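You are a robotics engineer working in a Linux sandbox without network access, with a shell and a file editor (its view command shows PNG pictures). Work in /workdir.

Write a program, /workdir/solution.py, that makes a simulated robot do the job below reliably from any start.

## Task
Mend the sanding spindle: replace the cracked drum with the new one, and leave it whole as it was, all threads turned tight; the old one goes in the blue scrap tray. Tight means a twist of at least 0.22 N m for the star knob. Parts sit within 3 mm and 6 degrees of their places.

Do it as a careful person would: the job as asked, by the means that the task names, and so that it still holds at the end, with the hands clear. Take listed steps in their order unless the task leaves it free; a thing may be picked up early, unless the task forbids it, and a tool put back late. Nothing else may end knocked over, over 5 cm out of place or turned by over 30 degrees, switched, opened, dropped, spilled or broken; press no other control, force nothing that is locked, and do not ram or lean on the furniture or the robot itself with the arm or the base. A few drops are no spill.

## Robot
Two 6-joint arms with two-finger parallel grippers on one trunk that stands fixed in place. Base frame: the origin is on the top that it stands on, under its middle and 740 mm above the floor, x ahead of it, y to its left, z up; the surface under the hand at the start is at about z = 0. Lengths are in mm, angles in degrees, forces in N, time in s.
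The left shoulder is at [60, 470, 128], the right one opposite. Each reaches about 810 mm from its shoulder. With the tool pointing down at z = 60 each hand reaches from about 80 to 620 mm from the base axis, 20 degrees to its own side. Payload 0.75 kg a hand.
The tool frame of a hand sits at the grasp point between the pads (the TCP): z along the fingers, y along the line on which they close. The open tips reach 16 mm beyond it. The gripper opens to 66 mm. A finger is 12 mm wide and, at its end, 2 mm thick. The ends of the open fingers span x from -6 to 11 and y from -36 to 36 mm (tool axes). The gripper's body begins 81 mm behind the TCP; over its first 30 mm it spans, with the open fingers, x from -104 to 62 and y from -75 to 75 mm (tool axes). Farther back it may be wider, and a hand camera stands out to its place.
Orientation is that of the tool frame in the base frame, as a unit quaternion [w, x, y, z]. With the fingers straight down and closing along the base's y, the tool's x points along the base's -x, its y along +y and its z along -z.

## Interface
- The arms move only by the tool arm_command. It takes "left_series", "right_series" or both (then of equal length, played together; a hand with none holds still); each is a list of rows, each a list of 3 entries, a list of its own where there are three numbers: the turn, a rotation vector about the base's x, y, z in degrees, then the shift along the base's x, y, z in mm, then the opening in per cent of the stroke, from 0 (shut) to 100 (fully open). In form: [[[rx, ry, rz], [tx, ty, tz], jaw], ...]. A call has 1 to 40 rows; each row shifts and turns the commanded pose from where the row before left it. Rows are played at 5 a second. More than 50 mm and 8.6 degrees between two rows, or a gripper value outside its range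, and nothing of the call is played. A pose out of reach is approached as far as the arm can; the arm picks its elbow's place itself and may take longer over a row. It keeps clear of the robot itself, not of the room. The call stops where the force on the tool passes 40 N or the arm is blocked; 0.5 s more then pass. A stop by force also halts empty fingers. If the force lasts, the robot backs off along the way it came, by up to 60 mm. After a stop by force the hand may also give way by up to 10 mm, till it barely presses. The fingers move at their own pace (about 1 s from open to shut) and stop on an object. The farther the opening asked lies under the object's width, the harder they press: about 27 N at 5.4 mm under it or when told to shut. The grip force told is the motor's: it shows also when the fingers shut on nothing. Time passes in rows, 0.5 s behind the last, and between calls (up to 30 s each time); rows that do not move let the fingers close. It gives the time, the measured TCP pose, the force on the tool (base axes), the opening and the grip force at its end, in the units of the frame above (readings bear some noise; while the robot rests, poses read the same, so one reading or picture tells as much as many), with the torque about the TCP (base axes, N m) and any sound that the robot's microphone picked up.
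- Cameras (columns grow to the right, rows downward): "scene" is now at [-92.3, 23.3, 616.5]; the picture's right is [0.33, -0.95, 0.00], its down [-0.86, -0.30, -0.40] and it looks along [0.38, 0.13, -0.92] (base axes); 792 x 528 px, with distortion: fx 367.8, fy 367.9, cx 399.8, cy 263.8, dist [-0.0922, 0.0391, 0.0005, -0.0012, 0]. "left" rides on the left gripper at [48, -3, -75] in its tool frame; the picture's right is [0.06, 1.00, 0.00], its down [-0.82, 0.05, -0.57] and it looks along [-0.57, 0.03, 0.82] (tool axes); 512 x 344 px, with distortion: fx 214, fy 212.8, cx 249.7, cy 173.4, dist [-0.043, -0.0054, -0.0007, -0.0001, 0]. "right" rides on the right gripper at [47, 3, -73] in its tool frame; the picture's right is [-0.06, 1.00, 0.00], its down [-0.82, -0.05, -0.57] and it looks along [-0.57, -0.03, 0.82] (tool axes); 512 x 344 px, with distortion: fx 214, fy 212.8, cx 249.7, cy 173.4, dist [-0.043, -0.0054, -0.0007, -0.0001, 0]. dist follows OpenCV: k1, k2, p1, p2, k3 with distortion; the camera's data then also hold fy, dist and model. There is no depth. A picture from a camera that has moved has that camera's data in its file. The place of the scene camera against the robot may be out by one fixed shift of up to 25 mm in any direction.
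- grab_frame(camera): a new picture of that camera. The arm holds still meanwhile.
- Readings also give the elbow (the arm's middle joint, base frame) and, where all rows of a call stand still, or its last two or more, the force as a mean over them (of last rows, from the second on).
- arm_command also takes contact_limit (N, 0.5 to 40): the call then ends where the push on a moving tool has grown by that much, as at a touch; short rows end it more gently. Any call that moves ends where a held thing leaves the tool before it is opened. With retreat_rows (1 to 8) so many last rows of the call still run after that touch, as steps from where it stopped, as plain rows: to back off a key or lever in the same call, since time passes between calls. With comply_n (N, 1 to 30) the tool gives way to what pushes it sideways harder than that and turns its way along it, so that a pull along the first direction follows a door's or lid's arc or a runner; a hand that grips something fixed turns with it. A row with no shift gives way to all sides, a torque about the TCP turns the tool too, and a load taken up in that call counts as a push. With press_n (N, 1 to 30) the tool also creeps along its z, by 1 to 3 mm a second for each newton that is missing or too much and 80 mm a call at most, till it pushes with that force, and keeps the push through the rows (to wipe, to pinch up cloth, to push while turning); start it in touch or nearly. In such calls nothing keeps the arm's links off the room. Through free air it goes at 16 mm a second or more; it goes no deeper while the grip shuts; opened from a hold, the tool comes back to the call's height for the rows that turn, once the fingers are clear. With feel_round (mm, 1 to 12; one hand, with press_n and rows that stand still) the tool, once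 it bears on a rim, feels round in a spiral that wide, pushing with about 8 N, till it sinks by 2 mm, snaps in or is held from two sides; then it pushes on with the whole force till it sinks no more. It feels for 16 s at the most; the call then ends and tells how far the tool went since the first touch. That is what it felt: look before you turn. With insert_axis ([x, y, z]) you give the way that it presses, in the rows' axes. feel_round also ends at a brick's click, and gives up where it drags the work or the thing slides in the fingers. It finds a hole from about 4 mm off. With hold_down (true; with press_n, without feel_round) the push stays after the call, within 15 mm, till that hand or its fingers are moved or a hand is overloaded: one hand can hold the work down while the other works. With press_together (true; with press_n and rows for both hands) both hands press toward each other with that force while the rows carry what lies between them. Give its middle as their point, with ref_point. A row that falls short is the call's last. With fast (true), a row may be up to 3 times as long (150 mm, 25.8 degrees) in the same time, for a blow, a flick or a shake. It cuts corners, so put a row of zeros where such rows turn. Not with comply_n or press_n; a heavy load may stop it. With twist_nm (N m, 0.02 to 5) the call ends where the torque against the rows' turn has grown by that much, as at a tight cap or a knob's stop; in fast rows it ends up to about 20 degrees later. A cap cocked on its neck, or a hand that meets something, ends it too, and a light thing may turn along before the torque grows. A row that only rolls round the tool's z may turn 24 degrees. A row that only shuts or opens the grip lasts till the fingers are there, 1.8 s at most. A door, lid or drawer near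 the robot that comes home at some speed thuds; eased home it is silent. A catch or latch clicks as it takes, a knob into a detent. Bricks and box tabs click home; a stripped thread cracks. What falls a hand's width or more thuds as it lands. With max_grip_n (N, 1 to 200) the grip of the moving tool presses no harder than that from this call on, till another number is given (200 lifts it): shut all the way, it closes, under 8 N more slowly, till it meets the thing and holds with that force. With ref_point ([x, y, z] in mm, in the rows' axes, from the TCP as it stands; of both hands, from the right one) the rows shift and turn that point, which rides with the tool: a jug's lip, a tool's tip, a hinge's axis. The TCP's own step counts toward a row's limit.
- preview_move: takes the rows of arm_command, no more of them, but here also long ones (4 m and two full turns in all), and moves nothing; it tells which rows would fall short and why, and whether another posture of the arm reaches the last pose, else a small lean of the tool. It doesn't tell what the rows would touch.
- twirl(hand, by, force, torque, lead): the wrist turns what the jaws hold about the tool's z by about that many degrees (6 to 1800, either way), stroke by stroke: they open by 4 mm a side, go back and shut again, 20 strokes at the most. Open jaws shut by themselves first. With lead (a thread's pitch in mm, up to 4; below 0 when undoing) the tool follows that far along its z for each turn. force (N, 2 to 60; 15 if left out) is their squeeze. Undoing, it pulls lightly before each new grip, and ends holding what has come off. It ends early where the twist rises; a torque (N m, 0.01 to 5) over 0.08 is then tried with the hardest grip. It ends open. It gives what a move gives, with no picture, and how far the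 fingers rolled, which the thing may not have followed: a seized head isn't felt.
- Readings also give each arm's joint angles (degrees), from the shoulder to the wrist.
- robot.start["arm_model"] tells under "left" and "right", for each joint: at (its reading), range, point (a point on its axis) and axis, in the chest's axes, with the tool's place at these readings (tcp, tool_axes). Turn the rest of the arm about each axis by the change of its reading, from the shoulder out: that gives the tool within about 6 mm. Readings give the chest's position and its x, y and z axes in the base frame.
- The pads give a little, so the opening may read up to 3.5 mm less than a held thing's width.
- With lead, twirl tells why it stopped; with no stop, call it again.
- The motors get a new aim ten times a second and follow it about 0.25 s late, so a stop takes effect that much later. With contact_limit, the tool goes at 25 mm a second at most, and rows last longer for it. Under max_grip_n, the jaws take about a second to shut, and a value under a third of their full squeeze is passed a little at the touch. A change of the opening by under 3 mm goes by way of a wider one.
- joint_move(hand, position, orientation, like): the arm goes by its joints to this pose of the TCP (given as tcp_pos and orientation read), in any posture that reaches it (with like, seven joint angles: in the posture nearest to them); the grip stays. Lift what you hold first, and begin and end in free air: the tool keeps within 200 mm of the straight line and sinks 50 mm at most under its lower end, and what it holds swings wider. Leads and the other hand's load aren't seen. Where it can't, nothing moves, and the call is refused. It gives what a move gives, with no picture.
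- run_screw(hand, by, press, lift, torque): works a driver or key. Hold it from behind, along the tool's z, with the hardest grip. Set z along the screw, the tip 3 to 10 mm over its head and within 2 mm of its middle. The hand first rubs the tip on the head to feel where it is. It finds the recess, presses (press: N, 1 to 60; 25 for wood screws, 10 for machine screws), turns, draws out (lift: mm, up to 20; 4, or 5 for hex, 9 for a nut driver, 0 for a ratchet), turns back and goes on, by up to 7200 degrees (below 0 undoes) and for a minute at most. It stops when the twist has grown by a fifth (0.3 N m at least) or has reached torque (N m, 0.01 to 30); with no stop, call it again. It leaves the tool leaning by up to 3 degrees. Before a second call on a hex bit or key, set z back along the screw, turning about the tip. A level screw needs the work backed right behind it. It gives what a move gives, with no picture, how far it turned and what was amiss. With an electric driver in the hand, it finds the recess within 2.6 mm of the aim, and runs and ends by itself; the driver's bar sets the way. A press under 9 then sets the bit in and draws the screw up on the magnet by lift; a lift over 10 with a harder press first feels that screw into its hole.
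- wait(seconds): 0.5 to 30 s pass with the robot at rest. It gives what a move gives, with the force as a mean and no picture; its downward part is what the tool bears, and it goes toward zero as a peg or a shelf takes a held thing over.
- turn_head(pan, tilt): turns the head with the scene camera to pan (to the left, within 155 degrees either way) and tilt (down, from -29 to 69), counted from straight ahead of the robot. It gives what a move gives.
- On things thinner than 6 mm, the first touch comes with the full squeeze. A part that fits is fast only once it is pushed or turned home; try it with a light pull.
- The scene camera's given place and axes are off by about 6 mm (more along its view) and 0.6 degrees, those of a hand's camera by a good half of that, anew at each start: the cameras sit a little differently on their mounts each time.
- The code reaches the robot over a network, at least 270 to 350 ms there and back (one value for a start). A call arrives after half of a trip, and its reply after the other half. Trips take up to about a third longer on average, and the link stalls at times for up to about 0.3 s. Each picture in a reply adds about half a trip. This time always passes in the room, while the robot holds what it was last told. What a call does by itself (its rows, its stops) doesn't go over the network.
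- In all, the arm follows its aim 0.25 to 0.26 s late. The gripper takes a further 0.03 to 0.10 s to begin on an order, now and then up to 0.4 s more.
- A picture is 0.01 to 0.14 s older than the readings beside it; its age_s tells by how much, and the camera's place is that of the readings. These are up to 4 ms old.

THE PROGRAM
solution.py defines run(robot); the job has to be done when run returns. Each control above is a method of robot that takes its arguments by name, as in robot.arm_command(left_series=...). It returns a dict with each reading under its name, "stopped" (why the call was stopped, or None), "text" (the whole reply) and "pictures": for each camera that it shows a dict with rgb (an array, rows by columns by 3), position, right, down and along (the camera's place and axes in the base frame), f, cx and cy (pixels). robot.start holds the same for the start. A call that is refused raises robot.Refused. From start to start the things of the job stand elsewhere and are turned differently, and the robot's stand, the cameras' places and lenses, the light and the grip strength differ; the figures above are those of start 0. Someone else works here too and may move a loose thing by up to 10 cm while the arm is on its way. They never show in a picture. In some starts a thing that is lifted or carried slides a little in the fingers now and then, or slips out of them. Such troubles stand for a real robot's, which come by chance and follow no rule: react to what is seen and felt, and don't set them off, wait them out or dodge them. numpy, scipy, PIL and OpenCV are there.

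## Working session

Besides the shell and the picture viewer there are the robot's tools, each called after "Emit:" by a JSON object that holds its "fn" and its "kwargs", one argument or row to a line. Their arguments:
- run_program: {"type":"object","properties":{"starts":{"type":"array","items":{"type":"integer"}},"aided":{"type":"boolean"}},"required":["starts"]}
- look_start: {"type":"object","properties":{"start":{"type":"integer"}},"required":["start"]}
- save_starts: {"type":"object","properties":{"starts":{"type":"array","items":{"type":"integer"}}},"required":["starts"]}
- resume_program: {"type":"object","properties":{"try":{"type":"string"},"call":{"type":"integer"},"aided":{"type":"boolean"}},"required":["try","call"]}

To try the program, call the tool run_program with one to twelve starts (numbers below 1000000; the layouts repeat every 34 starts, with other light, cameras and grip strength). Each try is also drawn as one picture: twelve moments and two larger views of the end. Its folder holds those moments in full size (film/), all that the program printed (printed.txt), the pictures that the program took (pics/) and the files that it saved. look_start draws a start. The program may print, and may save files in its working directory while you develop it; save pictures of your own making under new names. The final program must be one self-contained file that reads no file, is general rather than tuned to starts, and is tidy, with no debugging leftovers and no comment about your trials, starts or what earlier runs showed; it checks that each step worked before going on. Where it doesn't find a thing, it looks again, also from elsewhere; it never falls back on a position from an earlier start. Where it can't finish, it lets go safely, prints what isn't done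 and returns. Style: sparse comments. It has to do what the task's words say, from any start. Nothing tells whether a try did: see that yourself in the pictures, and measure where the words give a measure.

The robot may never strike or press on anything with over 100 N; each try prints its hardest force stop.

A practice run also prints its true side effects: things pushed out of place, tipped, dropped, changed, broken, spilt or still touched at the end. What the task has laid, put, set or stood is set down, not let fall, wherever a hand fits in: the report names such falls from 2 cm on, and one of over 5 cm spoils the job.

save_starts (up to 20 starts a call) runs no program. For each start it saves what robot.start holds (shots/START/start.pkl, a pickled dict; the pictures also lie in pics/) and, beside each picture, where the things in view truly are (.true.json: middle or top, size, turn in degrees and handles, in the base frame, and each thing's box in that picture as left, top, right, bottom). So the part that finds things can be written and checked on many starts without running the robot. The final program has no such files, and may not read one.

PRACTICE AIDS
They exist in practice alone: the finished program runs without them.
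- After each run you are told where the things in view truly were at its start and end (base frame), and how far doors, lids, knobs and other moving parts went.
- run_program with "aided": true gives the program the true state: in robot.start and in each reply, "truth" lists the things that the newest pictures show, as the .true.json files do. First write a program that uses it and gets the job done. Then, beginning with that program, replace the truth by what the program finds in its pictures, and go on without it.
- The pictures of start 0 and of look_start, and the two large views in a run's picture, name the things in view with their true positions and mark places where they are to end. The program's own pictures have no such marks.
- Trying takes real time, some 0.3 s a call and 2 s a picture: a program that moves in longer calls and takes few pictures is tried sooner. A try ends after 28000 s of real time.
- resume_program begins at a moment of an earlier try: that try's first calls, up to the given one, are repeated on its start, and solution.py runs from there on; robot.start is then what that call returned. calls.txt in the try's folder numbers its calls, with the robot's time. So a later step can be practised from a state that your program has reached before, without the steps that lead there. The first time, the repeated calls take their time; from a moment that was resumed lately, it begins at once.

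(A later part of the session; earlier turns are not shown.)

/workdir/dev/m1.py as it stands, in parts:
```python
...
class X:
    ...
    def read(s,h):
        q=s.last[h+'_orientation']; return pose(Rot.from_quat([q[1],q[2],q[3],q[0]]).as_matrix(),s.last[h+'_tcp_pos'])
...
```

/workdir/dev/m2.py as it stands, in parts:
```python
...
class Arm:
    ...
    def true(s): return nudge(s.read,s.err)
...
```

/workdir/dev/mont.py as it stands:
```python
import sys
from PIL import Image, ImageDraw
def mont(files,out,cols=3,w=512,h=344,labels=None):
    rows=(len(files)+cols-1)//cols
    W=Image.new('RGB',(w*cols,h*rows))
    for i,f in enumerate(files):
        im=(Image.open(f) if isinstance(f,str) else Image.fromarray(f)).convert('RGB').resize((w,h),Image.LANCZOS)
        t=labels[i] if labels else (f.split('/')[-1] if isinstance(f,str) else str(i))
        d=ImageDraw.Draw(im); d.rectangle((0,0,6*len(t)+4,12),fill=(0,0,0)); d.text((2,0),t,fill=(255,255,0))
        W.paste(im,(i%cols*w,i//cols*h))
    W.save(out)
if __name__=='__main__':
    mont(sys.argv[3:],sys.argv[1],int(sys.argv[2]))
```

```bash
cd /workdir && cat src/c_job.py && cat dev/rl.py && cat dev/t3.py && cat dev/t2.py
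```

```text
PITCH, STROKE = 1.5, 300.


class Job:
    def __init__(self, robot):
        self.robot = robot
        self.left, self.right = Arm(self, 'left'), Arm(self, 'right')
        self.plate = self.tray = self.page = self.scene_error = None
        self.stack = [OLD_DRUM, SLEEVE, WASHER, KNOB]
        self.places = {NEW_DRUM: None}

    def call(self, name, **arguments):
        reply = getattr(self.robot, name)(**arguments)
        if 'left_tcp_pos' in reply:
            self.left.note(reply)
            self.right.note(reply)
        return reply

    def on_axis(self, z):
        return self.plate[:3, 3] + z * UP

    # Looking

    def scene(self, pan=0, tilt=69):
        self.call('turn_head', pan=pan, tilt=tilt)
        view = View(self.call('grab_frame', camera='scene')['pictures']['scene'])
        view.white = view.table_colour()
        if self.plate is not None:
            fit_plate(view, self.plate, (.5, 15))
        return view

    def survey(self):
        for pan, tilt in ((0, 69), (-20, 62), (20, 62), (0, 50)):
            view = self.scene(pan, tilt)
            if self.plate is None:
                self.plate = find_plate(view)
            if self.plate is None:
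                continue
            self.tray = find_tray(view) if self.tray is None else self.tray
            self.page = find_leaflet(view) if self.page is None else self.page
            if self.places[NEW_DRUM] is None:
                self.places[NEW_DRUM] = self.locate(view, NEW_DRUM)
            if all(T is not None for T in (self.tray, self.page, self.places[NEW_DRUM])):
                break
        if self.plate is None:
            raise Unfinished('the spindle was not found')

    def ground(self, points):
        """The height of what things would stand on at these points."""
        level = np.zeros(len(points))
        for T, half, top in ((self.plate, PLATE_HALF, PLATE_TOP), (self.tray, TRAY_HALF, TRAY_FLOOR)):
            if T is not None:
                level[(abs(apply(inv(T), points)[:, :2]) < half).all(1)] = top
        return level

    def hidden(self, eye, points):
        """Whether the points lie behind the leaflet, whose print looks like the parts."""
        if self.page is None:
            return np.zeros(len(points), bool)
        eye, points = apply(inv(self.page), eye), apply(inv(self.page), points)
        hit = eye + (points - eye) * (eye[0] / (eye[0] - points[:, :1] + 1e-9))
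        return (points[:, 0] * eye[0] < 0) & (abs(hit[:, 1]) < PAGE_HALF + 5) & (hit[:, 2] < PAGE_HEIGHT)

    def locate(self, view, part, near=None, within=130):
        """The pose of a part that stands or lies loose in this view, or None."""
        tint = cv2.dilate(view.shows(part), np.ones((9, 9), np.uint8)) if part is WASHER else view.shows(part)
        stride = 2 if part is WASHER else 3
        pixels = np.argwhere(tint[::stride, ::stride] > .5)[:, ::-1] * stride
        ways = [(UP, (part.rim + part.height) / 2, (part.rim + part.height) / 2)]
        if part.height > 30:
            ways += [(axis, part.height / 2, part.radius) for axis in heading(np.arange(0, 180, 15.))]
        best, found = .6, None
        for axis, along, rise in ways if len(pixels) else ():
            for level in (0, TRAY_FLOOR, PLATE_TOP):
                middles = view.on_level(pixels, level + rise)
                flat = middles[:, :2]
                ok = (flat > TABLE[0]).all(1) & (flat < TABLE[1]).all(1) & (self.ground(middles) == level)
                ok &= (unit(view.eye - middles)[:, 2] > .45) & ~self.hidden(view.eye, middles)
                ok &= norm(flat - self.plate[:2, 3], axis=1) > 32
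                for centre, radius in (((0, 0), 62), (self.left.shoulder[:2], 120), (self.right.shoulder[:2], 120)):
                    ok &= norm(flat - centre, axis=1) > radius
                if near is not None:
                    ok &= norm(flat - near[:2], axis=1) < within
                if ok.any():
                    feet = middles[ok] - axis * along
                    score = match(view, part, feet, axis) - (0 if axis is UP else .06)
                    if score.max() > best:
                        best, found = score.max(), pose(turn(swing(UP, axis)), feet[score.argmax()])
        if found is None:
            return None
        upright = found[2, 2] > .9
        if not upright:
            found[:3, :3] = np.c_[UP, np.cross(found[:3, 2], UP), found[:3, 2]]
        spread = [.3, .3, .1, 5, 5, 1.5] if upright else [8, .3, .1, 1.5, 5, 5]
        found, quality = fit_part(view, part, found, found, spread)
        self.note('locate', part.name, found[:3, 3], found[:3, 2], best, quality)  #DEV
        return found if quality > .55 else None

    def middle(self, part):
        return apply(self.places[part], part.height / 2 * UP)

    def update(self, view):
        """Notes where the loose parts in this view are now, and tells which ones were seen."""
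        seen = []
        for part, place in self.places.items():
            if part is not OLD_DRUM or place is None:
                found = self.locate(view, part, None if place is None else self.middle(part))
                if found is not None:
                    self.places[part] = found
                    seen.append(part)
        return seen

    def search(self, part):
        """Looks for a part with the head, then with the hands from several places."""
        self.places[part] = None
        for arm in (self.left, self.right):
            self.withdraw(arm)
        for pan, tilt in ((0, 69), (-35, 69), (35, 69)):
            if part in self.update(self.scene(pan, tilt)):
                return
        for arm in (self.right, self.left):
            for x, y, yaw in ((200, 200, 0), (200, 200, 90), (200, 200, 180), (260, 330, 0), (260, 330, -60), (180, 40, 0)):
                arm.travel(tool_at([x, y * arm.side, 220], -yaw * arm.side))
                if part in self.update(arm.fix()):
                    return
            self.withdraw(arm)
        raise Unfinished(f'the {part.name} was not found')

    def inspect(self, arm, view):
        """Measures how the held part sits in the fingers."""
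        for spread in ([1, 2, .1, 1.5, .7, 2], [1, 9, .1, 4, .7, 7]):
            found, quality = fit_near(view, arm.part, arm.load, spread)
            self.note('inspect', arm.part.name, offset(np.eye(4), inv(arm.load) @ found), quality)  #DEV
            if quality > .5:
                arm.held = inv(arm.tool) @ found
                return True
        return False

    # Planning

    def clearance(self, points, but=None):
        """How far the points are from everything that stands on the table."""
        posts = [((0, 0), 30, 900), ((0, 0), 56, 45), (self.plate[:2, 3], 24, 137 if KNOB in self.stack else 126)]
        for arm in (self.left, self.right):
            posts += [(arm.shoulder[:2], 115, 25), (arm.shoulder[:2], 75, 190)]
        for part, T in self.places.items():
            if T is not None and part is not but:
                ends = apply(T, np.outer([.2, .5, .8], part.height * UP))
                top = part.height if T[2, 2] > .9 else 2 * part.radius
                posts += [(end[:2], part.radius + 2, top + self.ground(ends)[1]) for end in ends]
        gaps = [np.maximum(norm(points[:, :2] - centre, axis=1) - radius, points[:, 2] - top)
                for centre, radius, top in posts[:2] + posts[2 + (but in self.stack):]]
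        gaps.append(np.maximum((abs(apply(inv(self.plate), points)[:, :2]) - PLATE_HALF).max(1),
                               points[:, 2] - PLATE_TOP + 8))
        if self.tray is not None:
            wall = abs((abs(apply(inv(self.tray), points)[:, :2]) - TRAY_HALF + 2).max(1)) - 2
            gaps.append(np.maximum(wall, points[:, 2] - TRAY_TOP))
        if self.page is not None:
            q = apply(inv(self.page), points)
            gaps.append(np.max([-q[:, 0], abs(q[:, 1]) - PAGE_HALF, q[:, 2] - PAGE_HEIGHT], 0))
        return np.min(gaps, 0)

    def choose(self, arm, part, options):
        """The cheapest of the (cost, tool pose) options that is free and in reach."""
        ranked = []
        for cost, T in options:
            if arm.reaches(T) and arm.reaches(raised(T, CRUISE - T[2, 3])):
                points = apply(T, GRIPPER)
                gap = min(self.clearance(points, part).min(), points[:, 2].min() + 25)
                if gap > 3:
                    ranked.append((cost + 3 * max(0, 25 - gap), T))
        for _, T in sorted(ranked, key=lambda option: option[0])[:40]:
            if arm.can_pass(*arm.route(T)):
                return T
        return None

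    def attitudes(self, arm, point, leans):
        """Yaws and leans for the tool at a point. It is best upright, with the plate in its view."""
        to_plate = self.plate[:2, 3] - point[:2]
        liked = np.degrees(np.arctan2(to_plate[1], to_plate[0])) if norm(to_plate) > 30 else 0
        return [(3 * abs(lean) + 20 * (lean < 0) + .1 * abs(wrap(yaw - liked)), yaw, lean)
                for lean in leans for yaw in range(-180, 180, 10)]

    def free_spot(self, arm, part):
        """A place for a part on the bare table, with room for the hand all round."""
        spots = grid(np.arange(50, 400, 12), arm.side * np.arange(60, 560, 12), [0])
        room = self.clearance(spots, part)
        reach = norm(spots[:, :2] - arm.shoulder[:2], axis=1)
        away = norm(spots - self.plate[:3, 3], axis=1)
        merit = np.minimum(room, 75) - .06 * away - np.maximum(0, 215 - reach) - np.maximum(0, reach - 470) \
            - np.maximum(0, 165 - norm(spots, axis=1)) - np.maximum(0, 165 - away)
        return spots[np.argsort(-merit)[:30:5]]

    # Handling

    def withdraw(self, arm):
        if norm(offset(arm.tool, arm.rest)[3:]) > 25:
            arm.travel(arm.rest)
        if arm.jaw != OPEN and not arm.part:
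            arm.grip(OPEN)

    def centre_over(self, arm, goal, within=1.):
        """Brings the tool to rest at the goal, checked against the plate."""
        arm.travel(goal, settle=arm.fixed)
        for _ in range(4):
            view = arm.fix()
            miss = offset(arm.tool, goal)
            if norm(miss[3:5]) < within and abs(miss[5]) < 3 and norm(miss[:3]) < 1:
                break
            arm.move(goal, settle=True)
        return view

    def close_on(self, arm, part, place):
        arm.grip(0)
        if not -5 < arm.width - 2 * part.radius < 4:
            arm.grip(OPEN)
            arm.reach_height(arm.tool[2, 3] + 40, 8)
            raise Setback(f'the fingers missed the {part.name}')
        arm.part, arm.held = part, inv(arm.tool) @ place
        across = apply(arm.held, min(part.grasp, part.height - 5) * UP)[1]
        arm.held = nudge(arm.held, np.r_[swing(arm.held[:3, 2], arm.held[:3, 2] * [1, 0, 1]), 0, -across, 0])
        self.align(arm)

    @staticmethod
    def align(arm):
        """Names the held part's axes so that its y is the closing axis."""
        z = arm.held[:3, 2]
        x = unit(np.cross(Y, z))
        arm.held[:3, :3] = np.c_[x, np.cross(z, x), z]

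    def grasp_pose(self, point, T):
        """The tool with T's attitude and the middle of its pads at the point."""
        return pose(T[:3, :3], point - 3 * T[:3, 0])

    def take_off(self, arm, part):
        """Lifts the outermost part off the spindle."""
        point = self.on_axis(part.seat + part.grasp)
        if not arm.fixed:
            arm.travel(tool_at(self.on_axis(CRUISE + 10) + 90 * arm.side * Y, 0))
            arm.fix()
        T = self.choose(arm, part, [(cost, self.grasp_pose(point, tool_at(point, yaw, lean)))
                                    for cost, yaw, lean in self.attitudes(arm, point, (0, 15, 25, -15, -25, 35, -35))])
        if T is None:
            raise Unfinished(f'the {part.name} is out of reach')
        self.centre_over(arm, raised(T, STUD_TOP + 24 - T[2, 3]), 1.5)
        arm.reach_height(T[2, 3])
        self.close_on(arm, part, pose(p=self.on_axis(part.seat)))
        self.stack.remove(part)
        self.places[part] = None
        arm.shift((STUD_TOP + 22 - part.seat + 14) * UP)

    def unscrew(self, arm):
        """Turns the knob to the end of its thread and lifts it off."""
        yaw = arm.azimuth(self.on_axis(0)) - STROKE / 2
        if not arm.fixed:
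            arm.travel(tool_at(self.on_axis(CRUISE + 20), 0))
            arm.fix()
        self.centre_over(arm, tool_at(self.on_axis(KNOB.seat + KNOB.grasp + 1), yaw))
        for stroke in range(8):
            arm.grip(0)
            arm.roll(STROKE, PITCH * STROKE / 360)
            self.peek(arm)  #DEV
            if stroke == 7:
                break
            arm.grip(85)
            arm.roll(-STROKE)
        self.close_on(arm, KNOB, pose(p=self.on_axis(KNOB.seat + 9)))
        self.stack.remove(KNOB)
        self.places[KNOB] = None
        arm.shift(40 * UP, 5)

    def holding(self, arm, foot, yaw):
        """The tool's pose that has the held part upright at foot."""
        return pose(turn(yaw * UP), foot) @ inv(arm.held)

    def set_down(self, arm, spots):
        part = arm.part
        self.inspect(arm, arm.fix())
        for spot in spots:
            T = self.choose(arm, part, [(cost, self.holding(arm, spot, yaw))
                                        for cost, yaw, _ in self.attitudes(arm, spot, [0])])
            if T is not None:
                break
        else:
            raise Unfinished(f'there is no place for the {part.name}')
        arm.travel(raised(T, 30))
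        self.inspect(arm, arm.fix())
        arm.move(raised(self.holding(arm, spot, arm.split(T)[5]), 12), step=8)
        if not arm.shift(-45 * UP, 3, contact_limit=5):
            raise Unfinished(f'the {part.name} found no ground')
        self.places[part] = arm.load
        self.release(arm)
        arm.shift((part.height - part.grasp + 55) * UP, 15)
        self.places[part] = self.locate(arm.look(), part, self.middle(part), 40)

    def release(self, arm):
        arm.part = None
        arm.grip(OPEN)

    def pick(self, arm, part):
        """Takes a loose part from where it stands."""
        for _ in range(6):
            if self.places[part] is None:
                self.search(part)
            place = self.places[part]
            point = apply(place, part.grasp * UP)
            T = self.choose(arm, part, [(cost, self.grasp_pose(point, tool_at(point, yaw, lean)))
                                        for cost, yaw, lean in self.attitudes(arm, point, (0, 15, -15, 30, -30))])
            if T is None:
                raise Unfinished(f'the {part.name} is out of reach')
            for height, settle in ((CRUISE - 30, False), (place[2, 3] + part.height + 32, True)):
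                arm.travel(raised(T, height - T[2, 3]), settle)
                if part not in self.update(arm.fix()):
                    self.places[part] = None
                    break
                move = apply(self.places[part], part.grasp * UP) - point
                if norm(move[:2]) > 14 or self.places[part][2, 2] < .9:
                    break
                point, T = point + move, nudge(T, np.r_[0, 0, 0, move])
            else:
                if norm(offset(arm.tool, T)[3:5]) > 1.5:
                    arm.move(raised(T, height - T[2, 3]), settle=True)
                arm.reach_height(T[2, 3])
                self.close_on(arm, part, self.places[part])
                self.places[part] = None
                arm.shift(40 * UP)
                self.inspect(arm, arm.look())
                return
        raise Setback(f'the {part.name} could not be picked up')

    def present(self, arm, z):
        """Brings the held part to rest on the spindle's axis, its foot at z."""
        arm.travel(self.holding(arm, self.on_axis(z), 0), settle=True)
        for _ in range(5):
            self.inspect(arm, arm.fix())
            miss = arm.load[:3, 3] - self.on_axis(z)
            self.note('present', miss, swing(UP, arm.load[:3, 2]))  #DEV
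            if norm(miss[:2]) < .7 and norm(arm.load[:2, 2]) < .015:
                break
            arm.move(self.holding(arm, self.on_axis(z), 0), settle=True)

    def put_on(self, arm):
        """Slides the held part down the spindle to its seat."""
        part = arm.part
        self.present(arm, STUD_TOP + 14)
        stopped = arm.shift((part.seat - 22 - arm.load[2, 3]) * UP, 4, contact_limit=5)
        self.inspect(arm, arm.fix())
        self.note('down', stopped, arm.load[:3, 3] - self.on_axis(part.seat))  #DEV
        if arm.load[2, 3] > part.seat + 3:
            arm.play([np.zeros(6)] * 3, press_n=8, feel_round=4)
            self.inspect(arm, arm.fix())
            arm.shift((part.seat - 22 - arm.load[2, 3]) * UP, 4, contact_limit=7)
            self.inspect(arm, arm.fix())
            self.note('down', stopped, arm.load[:3, 3] - self.on_axis(part.seat))  #DEV
        self.release(arm)
        self.stack.append(part)
        del self.places[part]
        arm.reach_height(STUD_TOP + 30, 8)
        arm.fix()

    def screw_on(self, arm):
        yaw = arm.azimuth(self.on_axis(0)) + STROKE / 2
        self.present(arm, STUD_TOP + 14)
        arm.shift(-40 * UP, 3, contact_limit=4)
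        self.inspect(arm, arm.fix())
        self.note('down', arm.load[:3, 3] - self.on_axis(KNOB.seat))  #DEV
        arm.roll(yaw - arm.split(arm.tool)[5])
        self.stack.append(KNOB)
        del self.places[KNOB]
        for stroke in range(10):
            arm.grip(0)
            stopped = arm.roll(-STROKE, -PITCH * STROKE / 360, 15, twist_nm=.3)
            self.peek(arm)  #DEV
            arm.part = None
            arm.grip(85)
            if stopped:
                break
            arm.roll(STROKE)
        self.release(arm)
        arm.reach_height(CRUISE, 10)

    def work(self):
        left, right = self.left, self.right
        for arm in (left, right):
            arm.calibrate()
        self.survey()
        self.unscrew(right)
        self.set_down(right, self.free_spot(right, KNOB))
        for part in (WASHER, SLEEVE):
            self.take_off(right, part)
            self.set_down(right, self.free_spot(right, part))
        self.withdraw(right)
        self.take_off(left, OLD_DRUM)
        self.set_down(left, [apply(self.tray, TRAY_FLOOR * UP)])
        self.withdraw(left)
        for part in (NEW_DRUM, SLEEVE, WASHER):
            self.pick(right, part)
            self.put_on(right)
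        self.pick(right, KNOB)
        self.screw_on(right)
        self.withdraw(right)
        self.scene()


def run(robot):
    Job(robot).work()
import sys,pickle,glob,json,os
sys.path.insert(0,'/workdir/dev')
import numpy as np, cv2
from mont import mont
src=''.join(open('/workdir/src/'+f).read() for f in ('a_vision.py','b_arm.py','c_job.py'))
exec(src,globals())
np.set_printoptions(precision=1, suppress=True, linewidth=200,floatmode='fixed')
PARTS={p.name:p for p in (KNOB,WASHER,SLEEVE,OLD_DRUM,NEW_DRUM)}
class Run:
    def __init__(s,d):
        s.d=d if os.path.isdir(d) else glob.glob(f'/workdir/runs/{d}')[0]; s.log=pickle.load(open(s.d+'/log.pkl','rb'))
        pics=sorted(f for f in glob.glob(s.d+'/pics/*.png') if not os.path.basename(f).startswith('000_'))
        s.grabs=[i+1 for i,l in enumerate(s.log) if l['name']=='grab_frame']; s.pic=dict(zip(s.grabs[::-1],pics[::-1]))
    def job(s,i):
        l=s.log[i-1]; j=Job.__new__(Job); j.plate,j.page,j.tray=l['plate'],l['page'],l['tray']; j.note=lambda *a:None
        for n,side in (('left',1),('right',-1)):
            a=Arm.__new__(Arm); a.shoulder=np.array([60,470*side,128.]); a.side=side; setattr(j,n,a)
        return j
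    def view(s,i,fix=True):
        l=s.log[i-1]; c=l['k']['camera']; p=dict(l['o']['pictures'][c]); p['rgb']=cv2.imread(s.pic[i])[...,::-1]; v=View(p)
        if c=='scene':
            v.white=v.table_colour()
            if l['plate'] is not None and fix: fit_plate(v,l['plate'],(.5,15))
        else:
            a=(s.log[i] if i<len(s.log) else l)['arms'][c]; v.white=a['white']; v.tool=nudge(v.given@inv(a['given']),a['error']); v.T=v.tool@a['mount']; v.arm=l['arms'][c]
        v.truth={t['name']:t for t in l['o'].get('truth',[])}
        return v
    def show(s,ids,cols=4,w=480,h=322):
        mont([s.pic[i] for i in ids],'/tmp/m.png',cols,w,h,[f'{i} {s.log[i-1]["where"].replace("look<","").replace("fix<_fix2<","")}' for i in ids])
def crop(v,uv,e=(),S=3,half=None):
    c=uv.mean(0).astype(int); half=half or int(abs(uv-c).max()*1.3)+4; S=max(1,int(200/half)+1)
    im=np.pad(v.rgb,((400,400),(400,400),(0,0)))[c[1]+400-half:c[1]+400+half,c[0]+400-half:c[0]+400+half]
    im=cv2.resize(im,None,fx=S,fy=S,interpolation=cv2.INTER_CUBIC).clip(0,255).astype(np.uint8)
    for p in uv: cv2.circle(im,tuple(((p-c+half+.5)*S).astype(int).tolist()),1,(0,0,255),-1)
    for p in e: cv2.circle(im,tuple(((p-c+half+.5)*S).astype(int).tolist()),1,(0,255,0),-1)
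    return im
import sys,time; sys.path.insert(0,'/workdir/dev')
from rl import *
def clear(v,c,cam):
    u=v.project(c)
    return v.inside(u,45) and (cam=='scene' or u[1]<110 or abs(u[0]-250)<35 and u[1]<260)
np.set_printoptions(precision=2); res={}; ims=[];lab=[]
for d in sys.argv[1:]:
    r=Run(d); sp=None
    for i in r.grabs:
        l=r.log[i-1]
        if l['plate'] is None: continue
        v=r.view(i); j=r.job(i); cam=l['k']['camera']
        if sp is None: sp=np.array([180,-20 if l['plate'][1,3]>-45 else -70,0])
        if 'unscrew' in l['where'] or 'screw_on' in l['where']: continue
        onp=fit_plate(v,l['plate'],(.5,3))
        sh=l['plate'][:3,3]-sp; out=[]; j.note=lambda *a:out.append(a)
        for n,p in PARTS.items():
            t=v.truth.get(n); out.clear(); T=j.locate(v,p)
            loose=t is not None and t['foot_top_z'][0]<6 and not (cam!='scene' and v.arm['part']==n)
            if T is not None and loose and norm(T[:2,3]-sh[:2]-t['centre'][:2])<15:
                near=norm(v.eye-T[:3,3])
                res.setdefault((n,cam=='scene',bool(near<190),bool(onp)),[]).append(np.r_[T[:2,3]-sh[:2]-t['centre'][:2],T[2,3]-t['foot_top_z'][0],out[0][-2:]])
            elif T is not None or loose and clear(v,np.array(t['centre'])+sh,cam):
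                print(d,i,cam,n,'FALSE' if T is not None else 'miss',out and np.r_[out[0][2],out[0][4:]],t and t['centre'])
                if T is not None: ims.append(crop(v,v.dbg[1],v.dbg[0])); lab.append(f'{i} F {n}')
                elif len(ims)<24: ims.append(crop(v,v.project(np.array([t['centre']])+sh),half=50)); lab.append(f'{i} m {n}')
for k,a in sorted(res.items()): a=np.array(a); print(k,len(a),a.mean(0),a.std(0)[:3],a.min(0)[3:])
if ims: mont(ims[:32],'/tmp/m.png',8,200,200,lab)
import sys,time; sys.path.insert(0,'src'); sys.path.insert(0,'dev')
from a_vision import *
from cam0 import shot
np.set_printoptions(precision=1, suppress=True, linewidth=200,floatmode='fixed')
for s in range(34):
    d,th=shot(s); t=time.time(); v=View(d['pictures']['scene']); v.white=v.table_colour()
    P=find_plate(v); sh=P[:3,3]-(th['star knob']['centre'][:2]+[0]); T=find_tray(v); L=find_leaflet(v)
    l=th.get('leaflet')
    if s%3==2 or L is None: print(s,sh[:2],rotvec(P[:3,:3])[2].round(1),(v.eye-v.given[:3,3])[2].round(),'tray',(T[:3,3]-sh)[:2],rotvec(T[:3,:3])[2].round(),'page',None if L is None else (apply(L,[0,0,0])-sh+0*X)[:2],None if L is None else np.degrees(np.arctan2(-L[0,1],L[1,1])).round(),l and (np.array(l['centre'][:2])-96*heading(l['yaw']+90)[:2],l['yaw']+90),round(time.time()-t,1))
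```

```bash
cd /workdir && ls runs/009_start12 && cut -c1-210 runs/009_start12/trace.txt | sed -n 1,140p
```

```text
calls.txt
film
film.png
log.pkl
pics
printed.txt
solution.py
trace.txt
  1 move<calibrate t3 l [200.3 329.2 295.5  -0.5  -0.3   0.1] F[ 3.0 -4.0  4.8] M[-1.4 -2.4  0.5] w66.0  
  2 look<calibrate |new dru 40,-108,38,0,-50 |sanding 180,-70,61,0,-90 |clamp w 180,-70,105,0,-90 |star kn 180,-70,123,0,-90 
  3 move<calibrate t6 r [ 202.4 -327.9  294.0    0.1   -0.5    0.0] F[4.0 3.8 4.6] M[ 2.3 -1.1  0.2] w66.0  
  4 look<calibrate 
  5 scene<survey 
  6 scene<survey 
        locate new drum [ 41.0 -98.5   0.1] [0.0 0.0 1.0] 0.92 1.00
  7 move<travel<unscrew t13 r [ -1.3  -2.2 218.4  -0.5  -0.5   0.1] F[ -3.8 -12.2  -5.5] M[2.8 0.1 0.2] w66.0  
  8 look<fix<_fix2<unscrew  fix [-0.6  0.5  1.6  3.3  6.9 -0.6]
  9 move<travel<centre_over<unscrew t21 r [ -0.9  -2.2 131.1  -2.2  -0.4 -76.4] F[ 1.3  3.3 -0.7] M[-1.2  0.3  0.0] w66.0  
 10 look<fix<_fix2<centre_over<unscrew  nofix
 11 move<centre_over<unscrew t26 r [ -0.2   0.6 134.9   0.2  -0.2 -76.7] F[ 1.9  7.8 -0.2] M[ 0.0 -0.2  0.2] w66.0  
 12 look<fix<_fix2<centre_over<unscrew  nofix
 13 move<centre_over<unscrew t31 r [ -0.4  -0.6 136.4   0.1   0.1 -76.3] F[-0.4 -0.9 -1.2] M[ 1.1  0.4 -0.3] w66.0  
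 14 look<fix<_fix2<centre_over<unscrew  nofix
 15 move<centre_over<unscrew t36 r [  0.5  -0.0 133.6  -0.3   0.2 -76.8] F[ 0.7  1.8 -1.6] M[ 0.7  0.3 -0.5] w66.0  
 16 look<fix<_fix2<centre_over<unscrew  nofix
 17 grip<unscrew t38 r [  1.0  -0.0 133.7  -0.3   0.0 -76.6] F[ 1.9  6.2 -0.4] M[-2.6  1.2  0.0] w37.8  
 18 roll<unscrew t41 r [  0.5   0.8 135.5  -1.6  -1.1 222.7] F[2.4 9.0 4.4] M[-4.0  0.0 -0.5] w37.9  
 19 look<<lambda><unscrew |star kn 180,-70,124,0,-152 
 20 grip<unscrew t43 r [  0.6   1.1 135.5  -1.5  -1.1 223.2] F[1.0 6.3 2.3] M[-2.1  1.1 -0.4] w55.9  
 21 roll<unscrew t47 r [  2.2   0.3 132.3  -0.5   0.2 -76.4] F[ 3.1 10.3 -0.1] M[-0.7  1.0 -0.6] w55.9  
 22 grip<unscrew t48 r [  0.8   1.1 132.5  -0.5   0.1 -76.4] F[2.3 7.0 0.2] M[-2.4  1.2 -0.1] w37.4  
 23 roll<unscrew t52 r [  1.3   1.5 134.4  -1.5  -1.0 223.3] F[ 3.3 10.4 -3.0] M[-2.9  0.0 -0.5] w37.6  
 24 look<<lambda><unscrew |star kn 180,-70,125,0,145 
 25 grip<unscrew t54 r [  1.2   1.4 134.5  -1.5  -1.0 223.5] F[ 2.8  6.5 -1.3] M[1.8 0.3 0.3] w56.5  
 26 roll<unscrew t58 r [  2.0   1.5 134.0  -0.5   0.1 -76.3] F[ 3.0 10.2 -0.9] M[-0.4  0.6  0.0] w56.5  
 27 grip<unscrew t60 r [  0.8   1.2 133.5  -0.5   0.1 -76.3] F[ 1.9  5.6 -0.5] M[-1.0  2.5  0.7] w37.4  
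 28 roll<unscrew t63 r [  1.2   1.3 135.5  -1.6  -1.2 223.0] F[ 3.1 10.5 -0.9] M[-2.5  0.1 -0.8] w37.4  
 29 look<<lambda><unscrew |star kn 180,-70,127,0,86 
 30 grip<unscrew t65 r [  0.1   1.2 135.9  -1.6  -0.9 223.6] F[ 0.5  4.0 -2.6] M[ 2.2 -1.1  0.1] w56.2  
 31 roll<unscrew t69 r [  1.7   1.9 135.0  -0.4   0.2 -76.4] F[ 3.6 13.8  1.6] M[-2.5  1.5 -0.2] w56.2  
 32 grip<unscrew t71 r [  0.5   1.9 135.0  -0.4   0.2 -76.3] F[2.1 7.7 0.1] M[-2.8  2.4  0.5] w37.4  
 33 roll<unscrew t74 r [  1.9   2.2 137.2  -1.9  -1.1 223.0] F[ 2.8 13.6 -0.3] M[-4.7 -1.9 -0.3] w37.4  
 34 look<<lambda><unscrew |star kn 180,-70,128,0,22 
 35 grip<unscrew t76 r [  1.7   1.3 136.6  -1.6  -1.1 223.3] F[ 4.4 13.8  0.6] M[-2.6  0.0  0.0] w56.2  
 36 roll<unscrew t80 r [  1.6   0.7 135.5  -0.6   0.1 -76.3] F[ 2.4  7.9 -2.1] M[ 2.0 -0.1 -0.5] w56.2  
 37 grip<unscrew t81 r [  0.7   0.8 135.8  -0.4   0.2 -76.4] F[ 2.9  8.9 -0.4] M[-1.8  1.3  0.3] w37.4  
 38 roll<unscrew t85 r [  1.1   1.7 138.1  -1.9  -1.0 222.8] F[ 2.6 11.5  0.6] M[-3.6 -0.5 -0.8] w37.4  
 39 look<<lambda><unscrew |star kn 180,-70,129,0,-41 
 40 grip<unscrew t86 r [  1.6   2.6 138.2  -1.7  -1.0 223.3] F[ 3.5 11.6  0.9] M[-2.4  0.7 -0.4] w56.4  
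 41 roll<unscrew t90 r [  2.0   1.4 138.0  -0.7   0.2 -76.4] F[ 2.8 10.6 -1.2] M[1.7 0.4 0.2] w56.4  
 42 grip<unscrew t92 r [  0.8   1.6 137.9  -0.4   0.2 -76.4] F[ 1.9  5.1 -0.9] M[0.6 0.6 0.0] w37.8  
 43 roll<unscrew t95 r [  1.5   2.0 140.2  -1.6  -1.2 223.2] F[ 3.4 13.9  3.4] M[-5.1 -2.2 -0.4] w37.9  
 44 look<<lambda><unscrew |star kn 180,-70,130,0,-104 
 45 grip<unscrew t97 r [  1.0   1.9 140.0  -1.4  -1.1 223.3] F[1.9 8.6 1.6] M[-0.8  0.8  0.0] w55.9  
 46 roll<unscrew t101 r [  1.3   0.9 139.0  -0.4   0.2 -76.2] F[ 3.2 13.8  1.5] M[-2.3  1.3 -0.3] w55.9  
 47 grip<unscrew t102 r [  0.9   0.4 139.1  -0.6   0.1 -76.3] F[ 4.5 15.0 -0.1] M[-3.5  0.5  0.1] w37.4  
 48 roll<unscrew t106 r [  0.4   0.6 141.1  -1.7  -0.9 223.5] F[ 2.3 13.4  2.0] M[-4.9 -1.7 -0.2] w37.4  
 49 look<<lambda><unscrew |star kn 180,-70,132,0,-163 
 50 grip<unscrew t108 r [  0.4   0.6 141.2  -1.6  -0.8 223.5] F[ 1.2  4.9 -3.0] M[2.2 0.1 0.2] w56.2  
 51 roll<unscrew t111 r [  2.0   0.9 140.3  -0.6   0.1 -76.5] F[ 3.6 13.7  1.3] M[-2.5  0.6  0.1] w56.2  
 52 grip<unscrew t113 r [  1.0   0.7 140.1  -0.6   0.1 -76.5] F[ 3.2 13.3  0.6] M[-2.8  0.7 -0.4] w37.4  
 53 roll<unscrew t117 r [  0.6   1.3 141.6  -1.7  -1.0 223.5] F[ 3.5 11.4 -0.4] M[-1.5  0.3 -0.2] w37.4  
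 54 look<<lambda><unscrew |star kn 180,-70,133,4,136 
 55 grip<close_on<unscrew t119 r [  0.6   1.2 141.8  -1.7  -1.0 223.5] F[ 2.2  8.1 -2.2] M[-0.3  0.3 -0.6] w37.4  
 56 shift<unscrew t121 r [  0.3   0.5 177.2  -2.2  -0.8 223.5] F[ 1.5  2.0 -7.6] M[ 2.7 -0.3  0.0] w37.4  
 57 look<fix<_fix2<set_down |star kn 180,-70,169,4,136  fix [-1.1  0.4  1.5  2.4  3.5 -1.0]
        inspect star knob [-0.4  0.3  0.0 -1.4  0.6 -0.4] 0.82
 58 can_pass<choose<set_down every row is in reach
 59 move<travel<set_down t129 r [ -22.4 -165.7   64.3   -0.5    1.3   80.7] F[0.4 1.5 3.8] M[-2.1 -0.1  0.3] w37.4  
 60 look<fix<_fix2<set_down |star kn 157,-233,56,2,-7  fix [-0.7  0.8  1.4  0.6  5.2  0.2]
        inspect star knob [ 0.0 -0.0 -0.0  0.0  0.0  0.0] 0.42
        inspect star knob [ 0.8  1.7 -0.0 -0.5 -0.1  0.4] 0.90
 61 move<set_down t131 r [ -22.6 -166.1   44.0    0.5    0.5   80.1] F[0.2 2.5 4.3] M[-2.0  1.7 -0.3] w37.4  
 62 shift<set_down t134 r [ -22.9 -165.5   21.1    0.8   -0.0   80.2] F[ 3.1  4.5 -0.4] M[ 1.7 -0.3 -0.6] w37.4 contact_limit=5 stopped in row 10 (right hand): TOUCH
 63 shift<set_down t136 r [ -22.9 -165.6   21.1    0.8    0.1   80.3] F[ 3.0  7.9 -0.8] M[ 0.8 -1.5  0.7] w37.4 seconds=0.8 
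 64 grip<release<set_down t138 r [ -22.8 -165.8   21.2    0.6   -0.0   80.3] F[ 0.3 -0.9  0.1] M[ 0.4  0.4 -0.5] w66.0  
 65 shift<set_down t140 r [ -24.4 -171.1   72.0   -0.5    0.8   80.4] F[ 0.2  0.7 -6.7] M[ 2.3 -1.8  0.5] w66.0  
 66 look<set_down |star kn 159,-235,12,0,-7 
        locate star knob [ 158.8 -226.3   -0.5] [-0.0 -0.0  1.0] 1.00 0.88
 67 can_pass<choose<take_off every row is in reach
 68 move<travel<centre_over<take_off t149 r [  3.0  -1.2 141.3  -1.2   0.3   0.2] F[ 1.4  4.4 -0.2] M[ 0.1  0.7 -0.5] w66.0  
 69 look<fix<_fix2<centre_over<take_off  fix [-0.6  0.7  1.3  3.8  6.4 -1.0]
 70 move<centre_over<take_off t154 r [  2.9  -0.1 148.5  -0.0  -0.2   0.1] F[0.2 1.4 0.4] M[-1.4 -0.3  0.1] w66.0  
 71 look<fix<_fix2<centre_over<take_off  fix [-0.6  0.8  1.3  3.9  6.7 -1.0]
 72 shift<reach_height<take_off t156 r [  3.1   1.0 126.5   0.9  -0.4   0.2] F[0.5 1.2 5.1] M[-2.8  0.1 -0.1] w66.0  
 73 shift<reach_height<take_off t157 r [  3.0   0.2 116.9   0.8  -0.4   0.2] F[0.4 2.2 4.2] M[-2.5  0.3  0.1] w66.0  
 74 grip<close_on<take_off t159 r [  3.0   0.3 116.4   0.8  -0.3   0.3] F[-0.7 -0.7  3.7] M[-1.5 -1.0  0.0] w43.2  
 75 shift<take_off t162 r [  2.5  -1.1 163.4  -1.0   0.4   0.1] F[-0.2  2.1 -5.8] M[ 2.3 -1.4 -0.2] w43.2  
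 76 look<fix<_fix2<set_down |clamp w 180,-72,152,2,-90 |cracked 180,-70,60,0,-90  fix [-0.6  0.8  1.4  3.9  6.6 -1.0]
        inspect clamp washer [ 0.1  0.7 -0.0  0.3 -0.1  0.5] 0.96
 77 can_pass<choose<set_down every row is in reach
 78 move<travel<set_down t167 r [-115.6 -166.0   57.4    1.7   -0.5   29.8] F[-1.3  1.0  3.2] M[-2.5  0.3 -0.8] w43.2  
 79 look<fix<_fix2<set_down |clamp w 63,-238,45,1,-60  fix [-0.5  0.3  1.4  4.5  6.4 -1.7]
        inspect clamp washer [-0.0  0.0  0.0  0.0 -0.0  0.0] 0.86
 80 move<set_down t169 r [-116.6 -165.8   39.6    1.7   -0.6   30.0] F[0.3 1.4 4.3] M[-2.9 -0.6  0.5] w43.2  
 81 shift<set_down t172 r [-116.9 -165.9   17.2    1.4   -0.5   29.9] F[-0.3  1.6 -2.4] M[ 2.7 -0.5 -0.1] w43.0 contact_limit=5 stopped in row 10 (right hand): TOUCH
 82 shift<set_down t173 r [-116.9 -166.2   17.1    1.3   -0.5   29.9] F[ 0.0  3.0 -3.4] M[ 2.4 -0.2 -0.1] w43.0 seconds=0.8 
 83 grip<release<set_down t175 r [-116.8 -166.6   17.3    1.3   -0.5   29.9] F[ 0.3  1.7 -1.9] M[ 2.6  0.2 -0.3] w66.0  
 84 shift<set_down t176 r [-116.7 -169.6   60.0    0.4   -0.6   29.9] F[-0.2  1.3 -7.0] M[ 2.2 -0.8  0.1] w66.0  
 85 look<set_down |clamp w 61,-238,7,0,-60 
 86 can_pass<choose<take_off every row is in reach
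 87 move<travel<centre_over<take_off t185 r [  3.5  -0.9 141.7  -0.8   0.0  -0.1] F[ 0.2  0.0 -0.1] M[-0.3 -1.0  0.7] w66.0  
 88 look<fix<_fix2<centre_over<take_off  fix [-0.6  0.7  1.4  3.6  6.6 -1.2]
 89 move<centre_over<take_off t190 r [  1.7   0.8 146.6  -0.3   0.2   0.0] F[-0.1  1.6 -2.7] M[ 3.0 -0.5  0.0] w66.0  
 90 look<fix<_fix2<centre_over<take_off  fix [-0.7  0.9  1.3  4.3  6.8 -1.4]
 91 shift<reach_height<take_off t192 r [ 2.5  0.1 89.8  0.6  0.2 -0.0] F[-0.3  1.4  5.3] M[-2.5  1.3 -0.7] w66.0  
 92 shift<reach_height<take_off t194 r [ 2.8  0.8 79.1  0.6  0.3 -0.0] F[0.1 1.8 4.6] M[-2.2  1.4 -0.3] w66.0  
 93 grip<close_on<take_off t196 r [ 2.7 -0.1 77.9  0.4  0.2 -0.0] F[0.2 2.7 6.7] M[-2.8  2.5 -0.3] w41.5  
 94 shift<take_off t200 r [  3.0   1.9 201.7  -1.3   0.4  -0.0] F[ 0.8  2.9 -6.0] M[ 2.5 -1.0  0.0] w41.7  
 95 look<fix<_fix2<set_down |sanding 180,-69,185,1,-89 |cracked 180,-70,60,0,-84  fix [-0.5  0.7  1.5  3.8  7.0 -0.6]
        inspect sanding sleeve [ 0.6 -0.3  0.0  1.8  0.8 -2.4] 0.74
 96 can_pass<choose<set_down every row is in reach
 97 move<travel<set_down t205 r [-116.3 -164.9   99.5    0.1    0.6   50.1] F[ 0.4 -0.9  4.9] M[-2.2  0.0 -0.3] w41.7  
 98 look<fix<_fix2<set_down |sanding 62,-236,81,1,-40  fix [-0.2  0.2  1.5  1.6  4.7 -1.8]
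        inspect sanding sleeve [-0.0  0.0  0.0  0.0  0.0  0.0] 0.83
 99 move<set_down t207 r [-116.8 -165.7   80.3    0.3    0.6   50.2] F[ 0.0 -0.3  4.8] M[-2.7 -0.8  0.4] w41.7  
100 shift<set_down t209 r [-116.8 -165.1   68.5    0.4    0.6   50.2] F[ 0.6  0.8 -2.1] M[ 3.2  0.1 -0.1] w41.5 contact_limit=5 stopped in row 6 (right hand): TOUCH
101 shift<set_down t210 r [-116.9 -167.0   68.7   -0.1    0.7   50.2] F[-0.5 -1.2 -1.9] M[ 3.4  0.0 -0.1] w41.5 seconds=0.8 
102 grip<release<set_down t212 r [-116.9 -167.1   68.7   -0.3    0.7   50.2] F[-0.4 -0.1 -1.9] M[ 2.8 -0.1  0.1] w65.5  
103 shift<set_down t214 r [-117.3 -168.2  140.5   -1.2    0.8   50.2] F[ 0.8  1.7 -6.7] M[2.5 0.6 0.1] w65.5  
104 look<set_down |sanding 63,-237,52,0,-40 |clamp w 61,-239,7,0,-61 
        locate sanding sleeve [  64.2 -228.4    9.5] [-0.0 -0.0  1.0] 0.98 0.97
105 move<travel<withdraw t218 r [  17.5 -269.1  288.2   -0.3    0.4    0.1] F[-3.9 -3.4 -7.6] M[ 1.1 -2.5  0.1] w65.5  
106 move<travel<take_off t221 l [ -1.7  93.5 209.3   0.0  -0.3   0.1] F[-2.3 12.0 -4.5] M[-1.8  0.1 -0.3] w66.0  
107 look<fix<_fix2<take_off  fix [-2.6  4.3  0.1 -4.4  8.1  5.5]
108 can_pass<choose<take_off every row is in reach
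109 move<travel<centre_over<take_off t229 l [  0.8   4.5 141.4 -10.1   8.9  50.2] F[-1.7  2.4 -1.7] M[-0.7 -0.8  0.7] w66.0  
110 look<fix<_fix2<centre_over<take_off  fix [-2.9  3.5  0.4 -4.0  8.8  6.4]
111 move<centre_over<take_off t234 l [  3.3   2.1 149.4 -11.7   9.7  50.1] F[-1.0  1.9 -1.2] M[ 0.4 -0.8  0.3] w66.0  
112 look<fix<_fix2<centre_over<take_off  fix [-3.1  3.2  0.4 -4.6  9.1  6.7]
113 shift<reach_height<take_off t237 l [  2.8   3.2  85.6 -12.5   9.1  50.1] F[ 0.2 -2.0  4.6] M[ 2.7 -0.3 -0.5] w66.0  
114 shift<reach_height<take_off t238 l [  2.9   3.0  77.5 -12.6   9.2  50.0] F[ 0.8 -1.0  4.9] M[ 2.6 -0.5 -0.8] w66.0  
115 grip<close_on<take_off t240 l [ -0.5   2.7  75.6 -12.3   9.5  49.8] F[ 0.3 -2.9  5.7] M[ 4.2  0.9 -1.0] w37.0  
116 shift<take_off t244 l [  1.2   2.9 211.6 -11.9   9.3  49.7] F[-6.1 20.2 -8.4] M[-2.1 -1.0  0.0] w36.8  
117 look<fix<_fix2<set_down |cracked 181,-68,196,2,-78  fix [-3.0  3.4 -0.7 -4.1 10.9  7.1]
        inspect cracked drum [-0.5  2.8  0.0 -2.9 -1.1 -1.9] 0.86
118 can_pass<choose<set_down every row is in reach
119 move<travel<set_down t249 l [-59.3 269.3 102.6   2.3  13.4 -10.1] F[ 0.0 -1.2  4.3] M[ 2.6 -0.4 -0.7] w36.8  
120 look<fix<_fix2<set_down |cracked 115,193,83,1,-133  nofix
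        inspect cracked drum [ 0.0  0.0  0.0  0.0 -0.0  0.0] 0.96
121 move<set_down t251 l [-59.4 269.1  83.1   2.3  13.5  -9.8] F[ 0.6 -1.3  3.7] M[ 2.9 -0.3 -0.6] w36.8  
122 shift<set_down t254 l [-60.5 269.5  61.8   2.4  13.7  -9.7] F[-0.5  1.2 -2.2] M[-2.6 -1.5  0.5] w36.8 contact_limit=5 stopped in row 9 (left hand): TOUCH
123 shift<set_down t256 l [-60.6 269.6  61.8   2.4  13.7  -9.7] F[ 0.9 -1.4 -2.3] M[-1.9 -0.5  0.1] w36.8 seconds=0.8 
124 grip<release<set_down t257 l [-61.1 270.4  61.8   2.7  13.8  -9.8] F[ 0.3  0.0 -0.6] M[-1.7 -1.6 -0.3] w65.7  
125 shift<set_down t259 l [-62.0 272.2 130.6   3.3  13.8 -10.0] F[-0.2 -0.8 -5.6] M[-2.2  0.1  0.7] w65.7  
126 look<set_down |cracked 115,193,42,0,-132 
        locate cracked drum [119.8 208.5   2.8] [0.0 0.0 1.0] 0.70 0.58
127 move<travel<withdraw t262 l [ 18.2 388.0 287.4   0.4   0.6  -0.3] F[-0.5 -0.8 -6.3] M[-2.5 -0.8 -0.3] w65.7  
```

```bash
cd /workdir && python3 dev/t2.py; cat runs/009_start12/printed.txt | tail -20; ls runs; ls shots | wc -l; cat dev/cam0.py; python3 - <<'E'
import json,glob
f=glob.glob('shots/0/**/*scene*.true.json',recursive=True)[0]
print(open(f).read()[:2500])
E
```

```text
2 [5.2 3.9] -0.1 -18.0 tray [120.0 249.2] 179.0 page [260.5  63.7] 1.0 (array([259.1,  62.6]), 2.0) 0.5
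5 [5.3 3.0] -0.1 -0.0 tray [118.7 248.0] 180.0 page [ 323.9 -102.2] -0.0 (array([ 324.0, -102.0]), 0.0) 0.5
8 [-15.4  -4.7] 0.2 -22.0 tray [117.8 248.8] 0.0 page [ 265.5 -110.5] -12.0 (array([ 265.5, -109.4]), -13.0) 0.5
11 [-10.7 -10.0] -0.1 -23.0 tray [119.5 248.8] 180.0 page [326.3  -3.0] -0.0 (array([328.0,  -2.3]), -1.0) 0.7
14 [3.5 8.8] 0.2 -22.0 tray [117.9 248.2] 0.0 page [301.9 -41.7] -5.0 (array([302.4, -43.6]), -5.0) 0.5
17 [-8.0  4.2] 0.7 -12.0 tray [115.5 248.6] 1.0 page [267.9 -72.5] 4.0 (array([270.1, -72.4]), 2.0) 0.5
20 [-7.9 -0.9] -0.1 -19.0 tray [119.2 199.9] 180.0 page [ 288.8 -122.1] 1.0 (array([ 289.0, -122.7]), 1.0) 0.7
23 [5.7 5.7] -0.3 -12.0 tray [120.0 249.8] 179.0 page [258.3  71.1] 2.0 (array([256.1,  70.0]), 3.0) 0.8
26 [-9.5  1.1] 0.4 -17.0 tray [116.9 248.3] 0.0 page [285.0  52.9] 10.0 (array([288.2,  52.0]), 9.0) 0.9
29 [-18.2  -7.2] 0.2 -24.0 tray [118.3 248.7] 0.0 page [ 302.9 -133.8] 6.0 (array([ 305.4, -133.4]), 5.0) 0.9
32 [ -0.1 -12.1] -0.5 -10.0 tray [120.8 200.0] 180.0 page [ 322.4 -147.3] -2.0 (array([ 323.1, -145.6]), -2.0) 0.9
Traceback (most recent call last):
  File "solution.py", line 1037, in run
    try: _run(robot)
         ~~~~^^^^^^^
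  File "solution.py", line 996, in run
    Job(robot).work()
    ~~~~~~~~~~~~~~~^^
  File "solution.py", line 987, in work
    self.pick(right, part)
    ~~~~~~~~~^^^^^^^^^^^^^
  File "solution.py", line 900, in pick
    raise Unfinished(f'the {part.name} is out of reach')
<run_path>.Unfinished: the clamp washer is out of reach

003_start0
004_start0
005_start0
006_start0
007_start0
007_start12
007_start16
007_start2
007_start21
007_start3
008_start0
009_start0
009_start12
34
import numpy as np, cv2, pickle, json
from scipy.spatial.transform import Rotation as Rot
from scipy.optimize import least_squares
from scipy import ndimage as ndi
np.set_printoptions(precision=2, suppress=True, linewidth=200)
class Cam:
    def __init__(s,p):
        s.rgb=p['rgb']; s.t=np.array(p['position'],float)
        R=np.array([p['right'],p['down'],p['along']],float).T
        u,_,v=np.linalg.svd(R); s.R=u@v
        s.K=np.array([[p['f'],0,p['cx']],[0,p.get('fy',p['f']),p['cy']],[0,0,1.]]); s.d=np.array(p.get('dist',[0]*5),float)
    def proj(s,P,R=None,t=None):
        R=s.R if R is None else R; t=s.t if t is None else t
        q=(np.asarray(P,float)-t)@R; x=q[...,0]/q[...,2]; y=q[...,1]/q[...,2]
        k1,k2,p1,p2,k3=s.d; r=x*x+y*y; g=1+r*(k1+r*(k2+r*k3))
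        return np.stack([s.K[0,0]*(x*g+2*p1*x*y+p2*(r+2*x*x))+s.K[0,2], s.K[1,1]*(y*g+p1*(r+2*y*y)+2*p2*x*y)+s.K[1,2]],-1)
    def ray(s,uv):
        n=cv2.undistortPointsIter(np.asarray(uv,float).reshape(-1,1,2),s.K,s.d,None,None,(3,30,1e-9)).reshape(-1,2)
        return np.c_[n,np.ones(len(n))]@s.R.T
    def plane(s,uv,z):
        r=s.ray(uv); return s.t+r*((z-s.t[2])/r[:,2:3])
    def ortho(s,c,z,half,res):
        g=np.arange(-half,half+1e-6,res); Y,X=np.meshgrid(-g,-g)
        P=np.stack([X+c[0],Y+c[1],np.full_like(X,z)],-1); uv=s.proj(P).astype(np.float32)
        return cv2.remap(s.rgb,uv[...,0],uv[...,1],cv2.INTER_CUBIC)
def shot(s):
    d=pickle.load(open(f'/workdir/shots/{s}/start.pkl','rb')); th={}
    for c in ['scene','left','right']:
        for t in json.load(open(f'/workdir/shots/{s}/pics/000_{c}.true.json'))['things']: th[t['name']]=t
    return d,th
{"time_s": 0.0, "things": [{"name": "new drum", "centre": [193.0, -207.0, 38.0], "size": [38.0, 38.0, 76.0], "yaw": -36.0, "tilt": 0, "foot_top_z": [0.0, 76.0], "box": [569, 279, 613, 315]}, {"name": "sanding sleeve", "centre": [180.0, -20.0, 61.0], "size": [43.0, 43.0, 79.0], "yaw": -90.0, "tilt": 0, "foot_top_z": [22.0, 101.0], "box": [465, 254, 497, 286]}, {"name": "clamp washer", "centre": [180.0, -20.0, 105.0], "size": [44.0, 44.0, 13.0], "yaw": -90.0, "tilt": 0, "foot_top_z": [98.0, 111.0], "box": [472, 243, 504, 268]}, {"name": "star knob", "centre": [180.0, -20.0, 123.0], "size": [39.0, 39.0, 24.0], "yaw": -90.0, "tilt": 0, "foot_top_z": [111.0, 135.0], "box": [476, 233, 506, 261]}, {"name": "blue scrap tray", "top": [120.0, 250.0, 4.0], "size": [142.0, 102.0], "yaw": -90.0}, {"name": "leaflet", "centre": [401.0, -4.0, 133.0], "size": [420.0, 193.0, 265.0], "yaw": -94.0, "tilt": 0, "foot_top_z": [0.0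, 265.0], "box": [378, 11, 692, 255]}, {"name": "scrap tray", "centre": [120.0, 250.0, 18.0], "size": [150.0, 110.0, 35.0], "yaw": -90.0, "tilt": 0, "foot_top_z": [0.0, 35.0], "box": [266, 219, 368, 302]}]}
```

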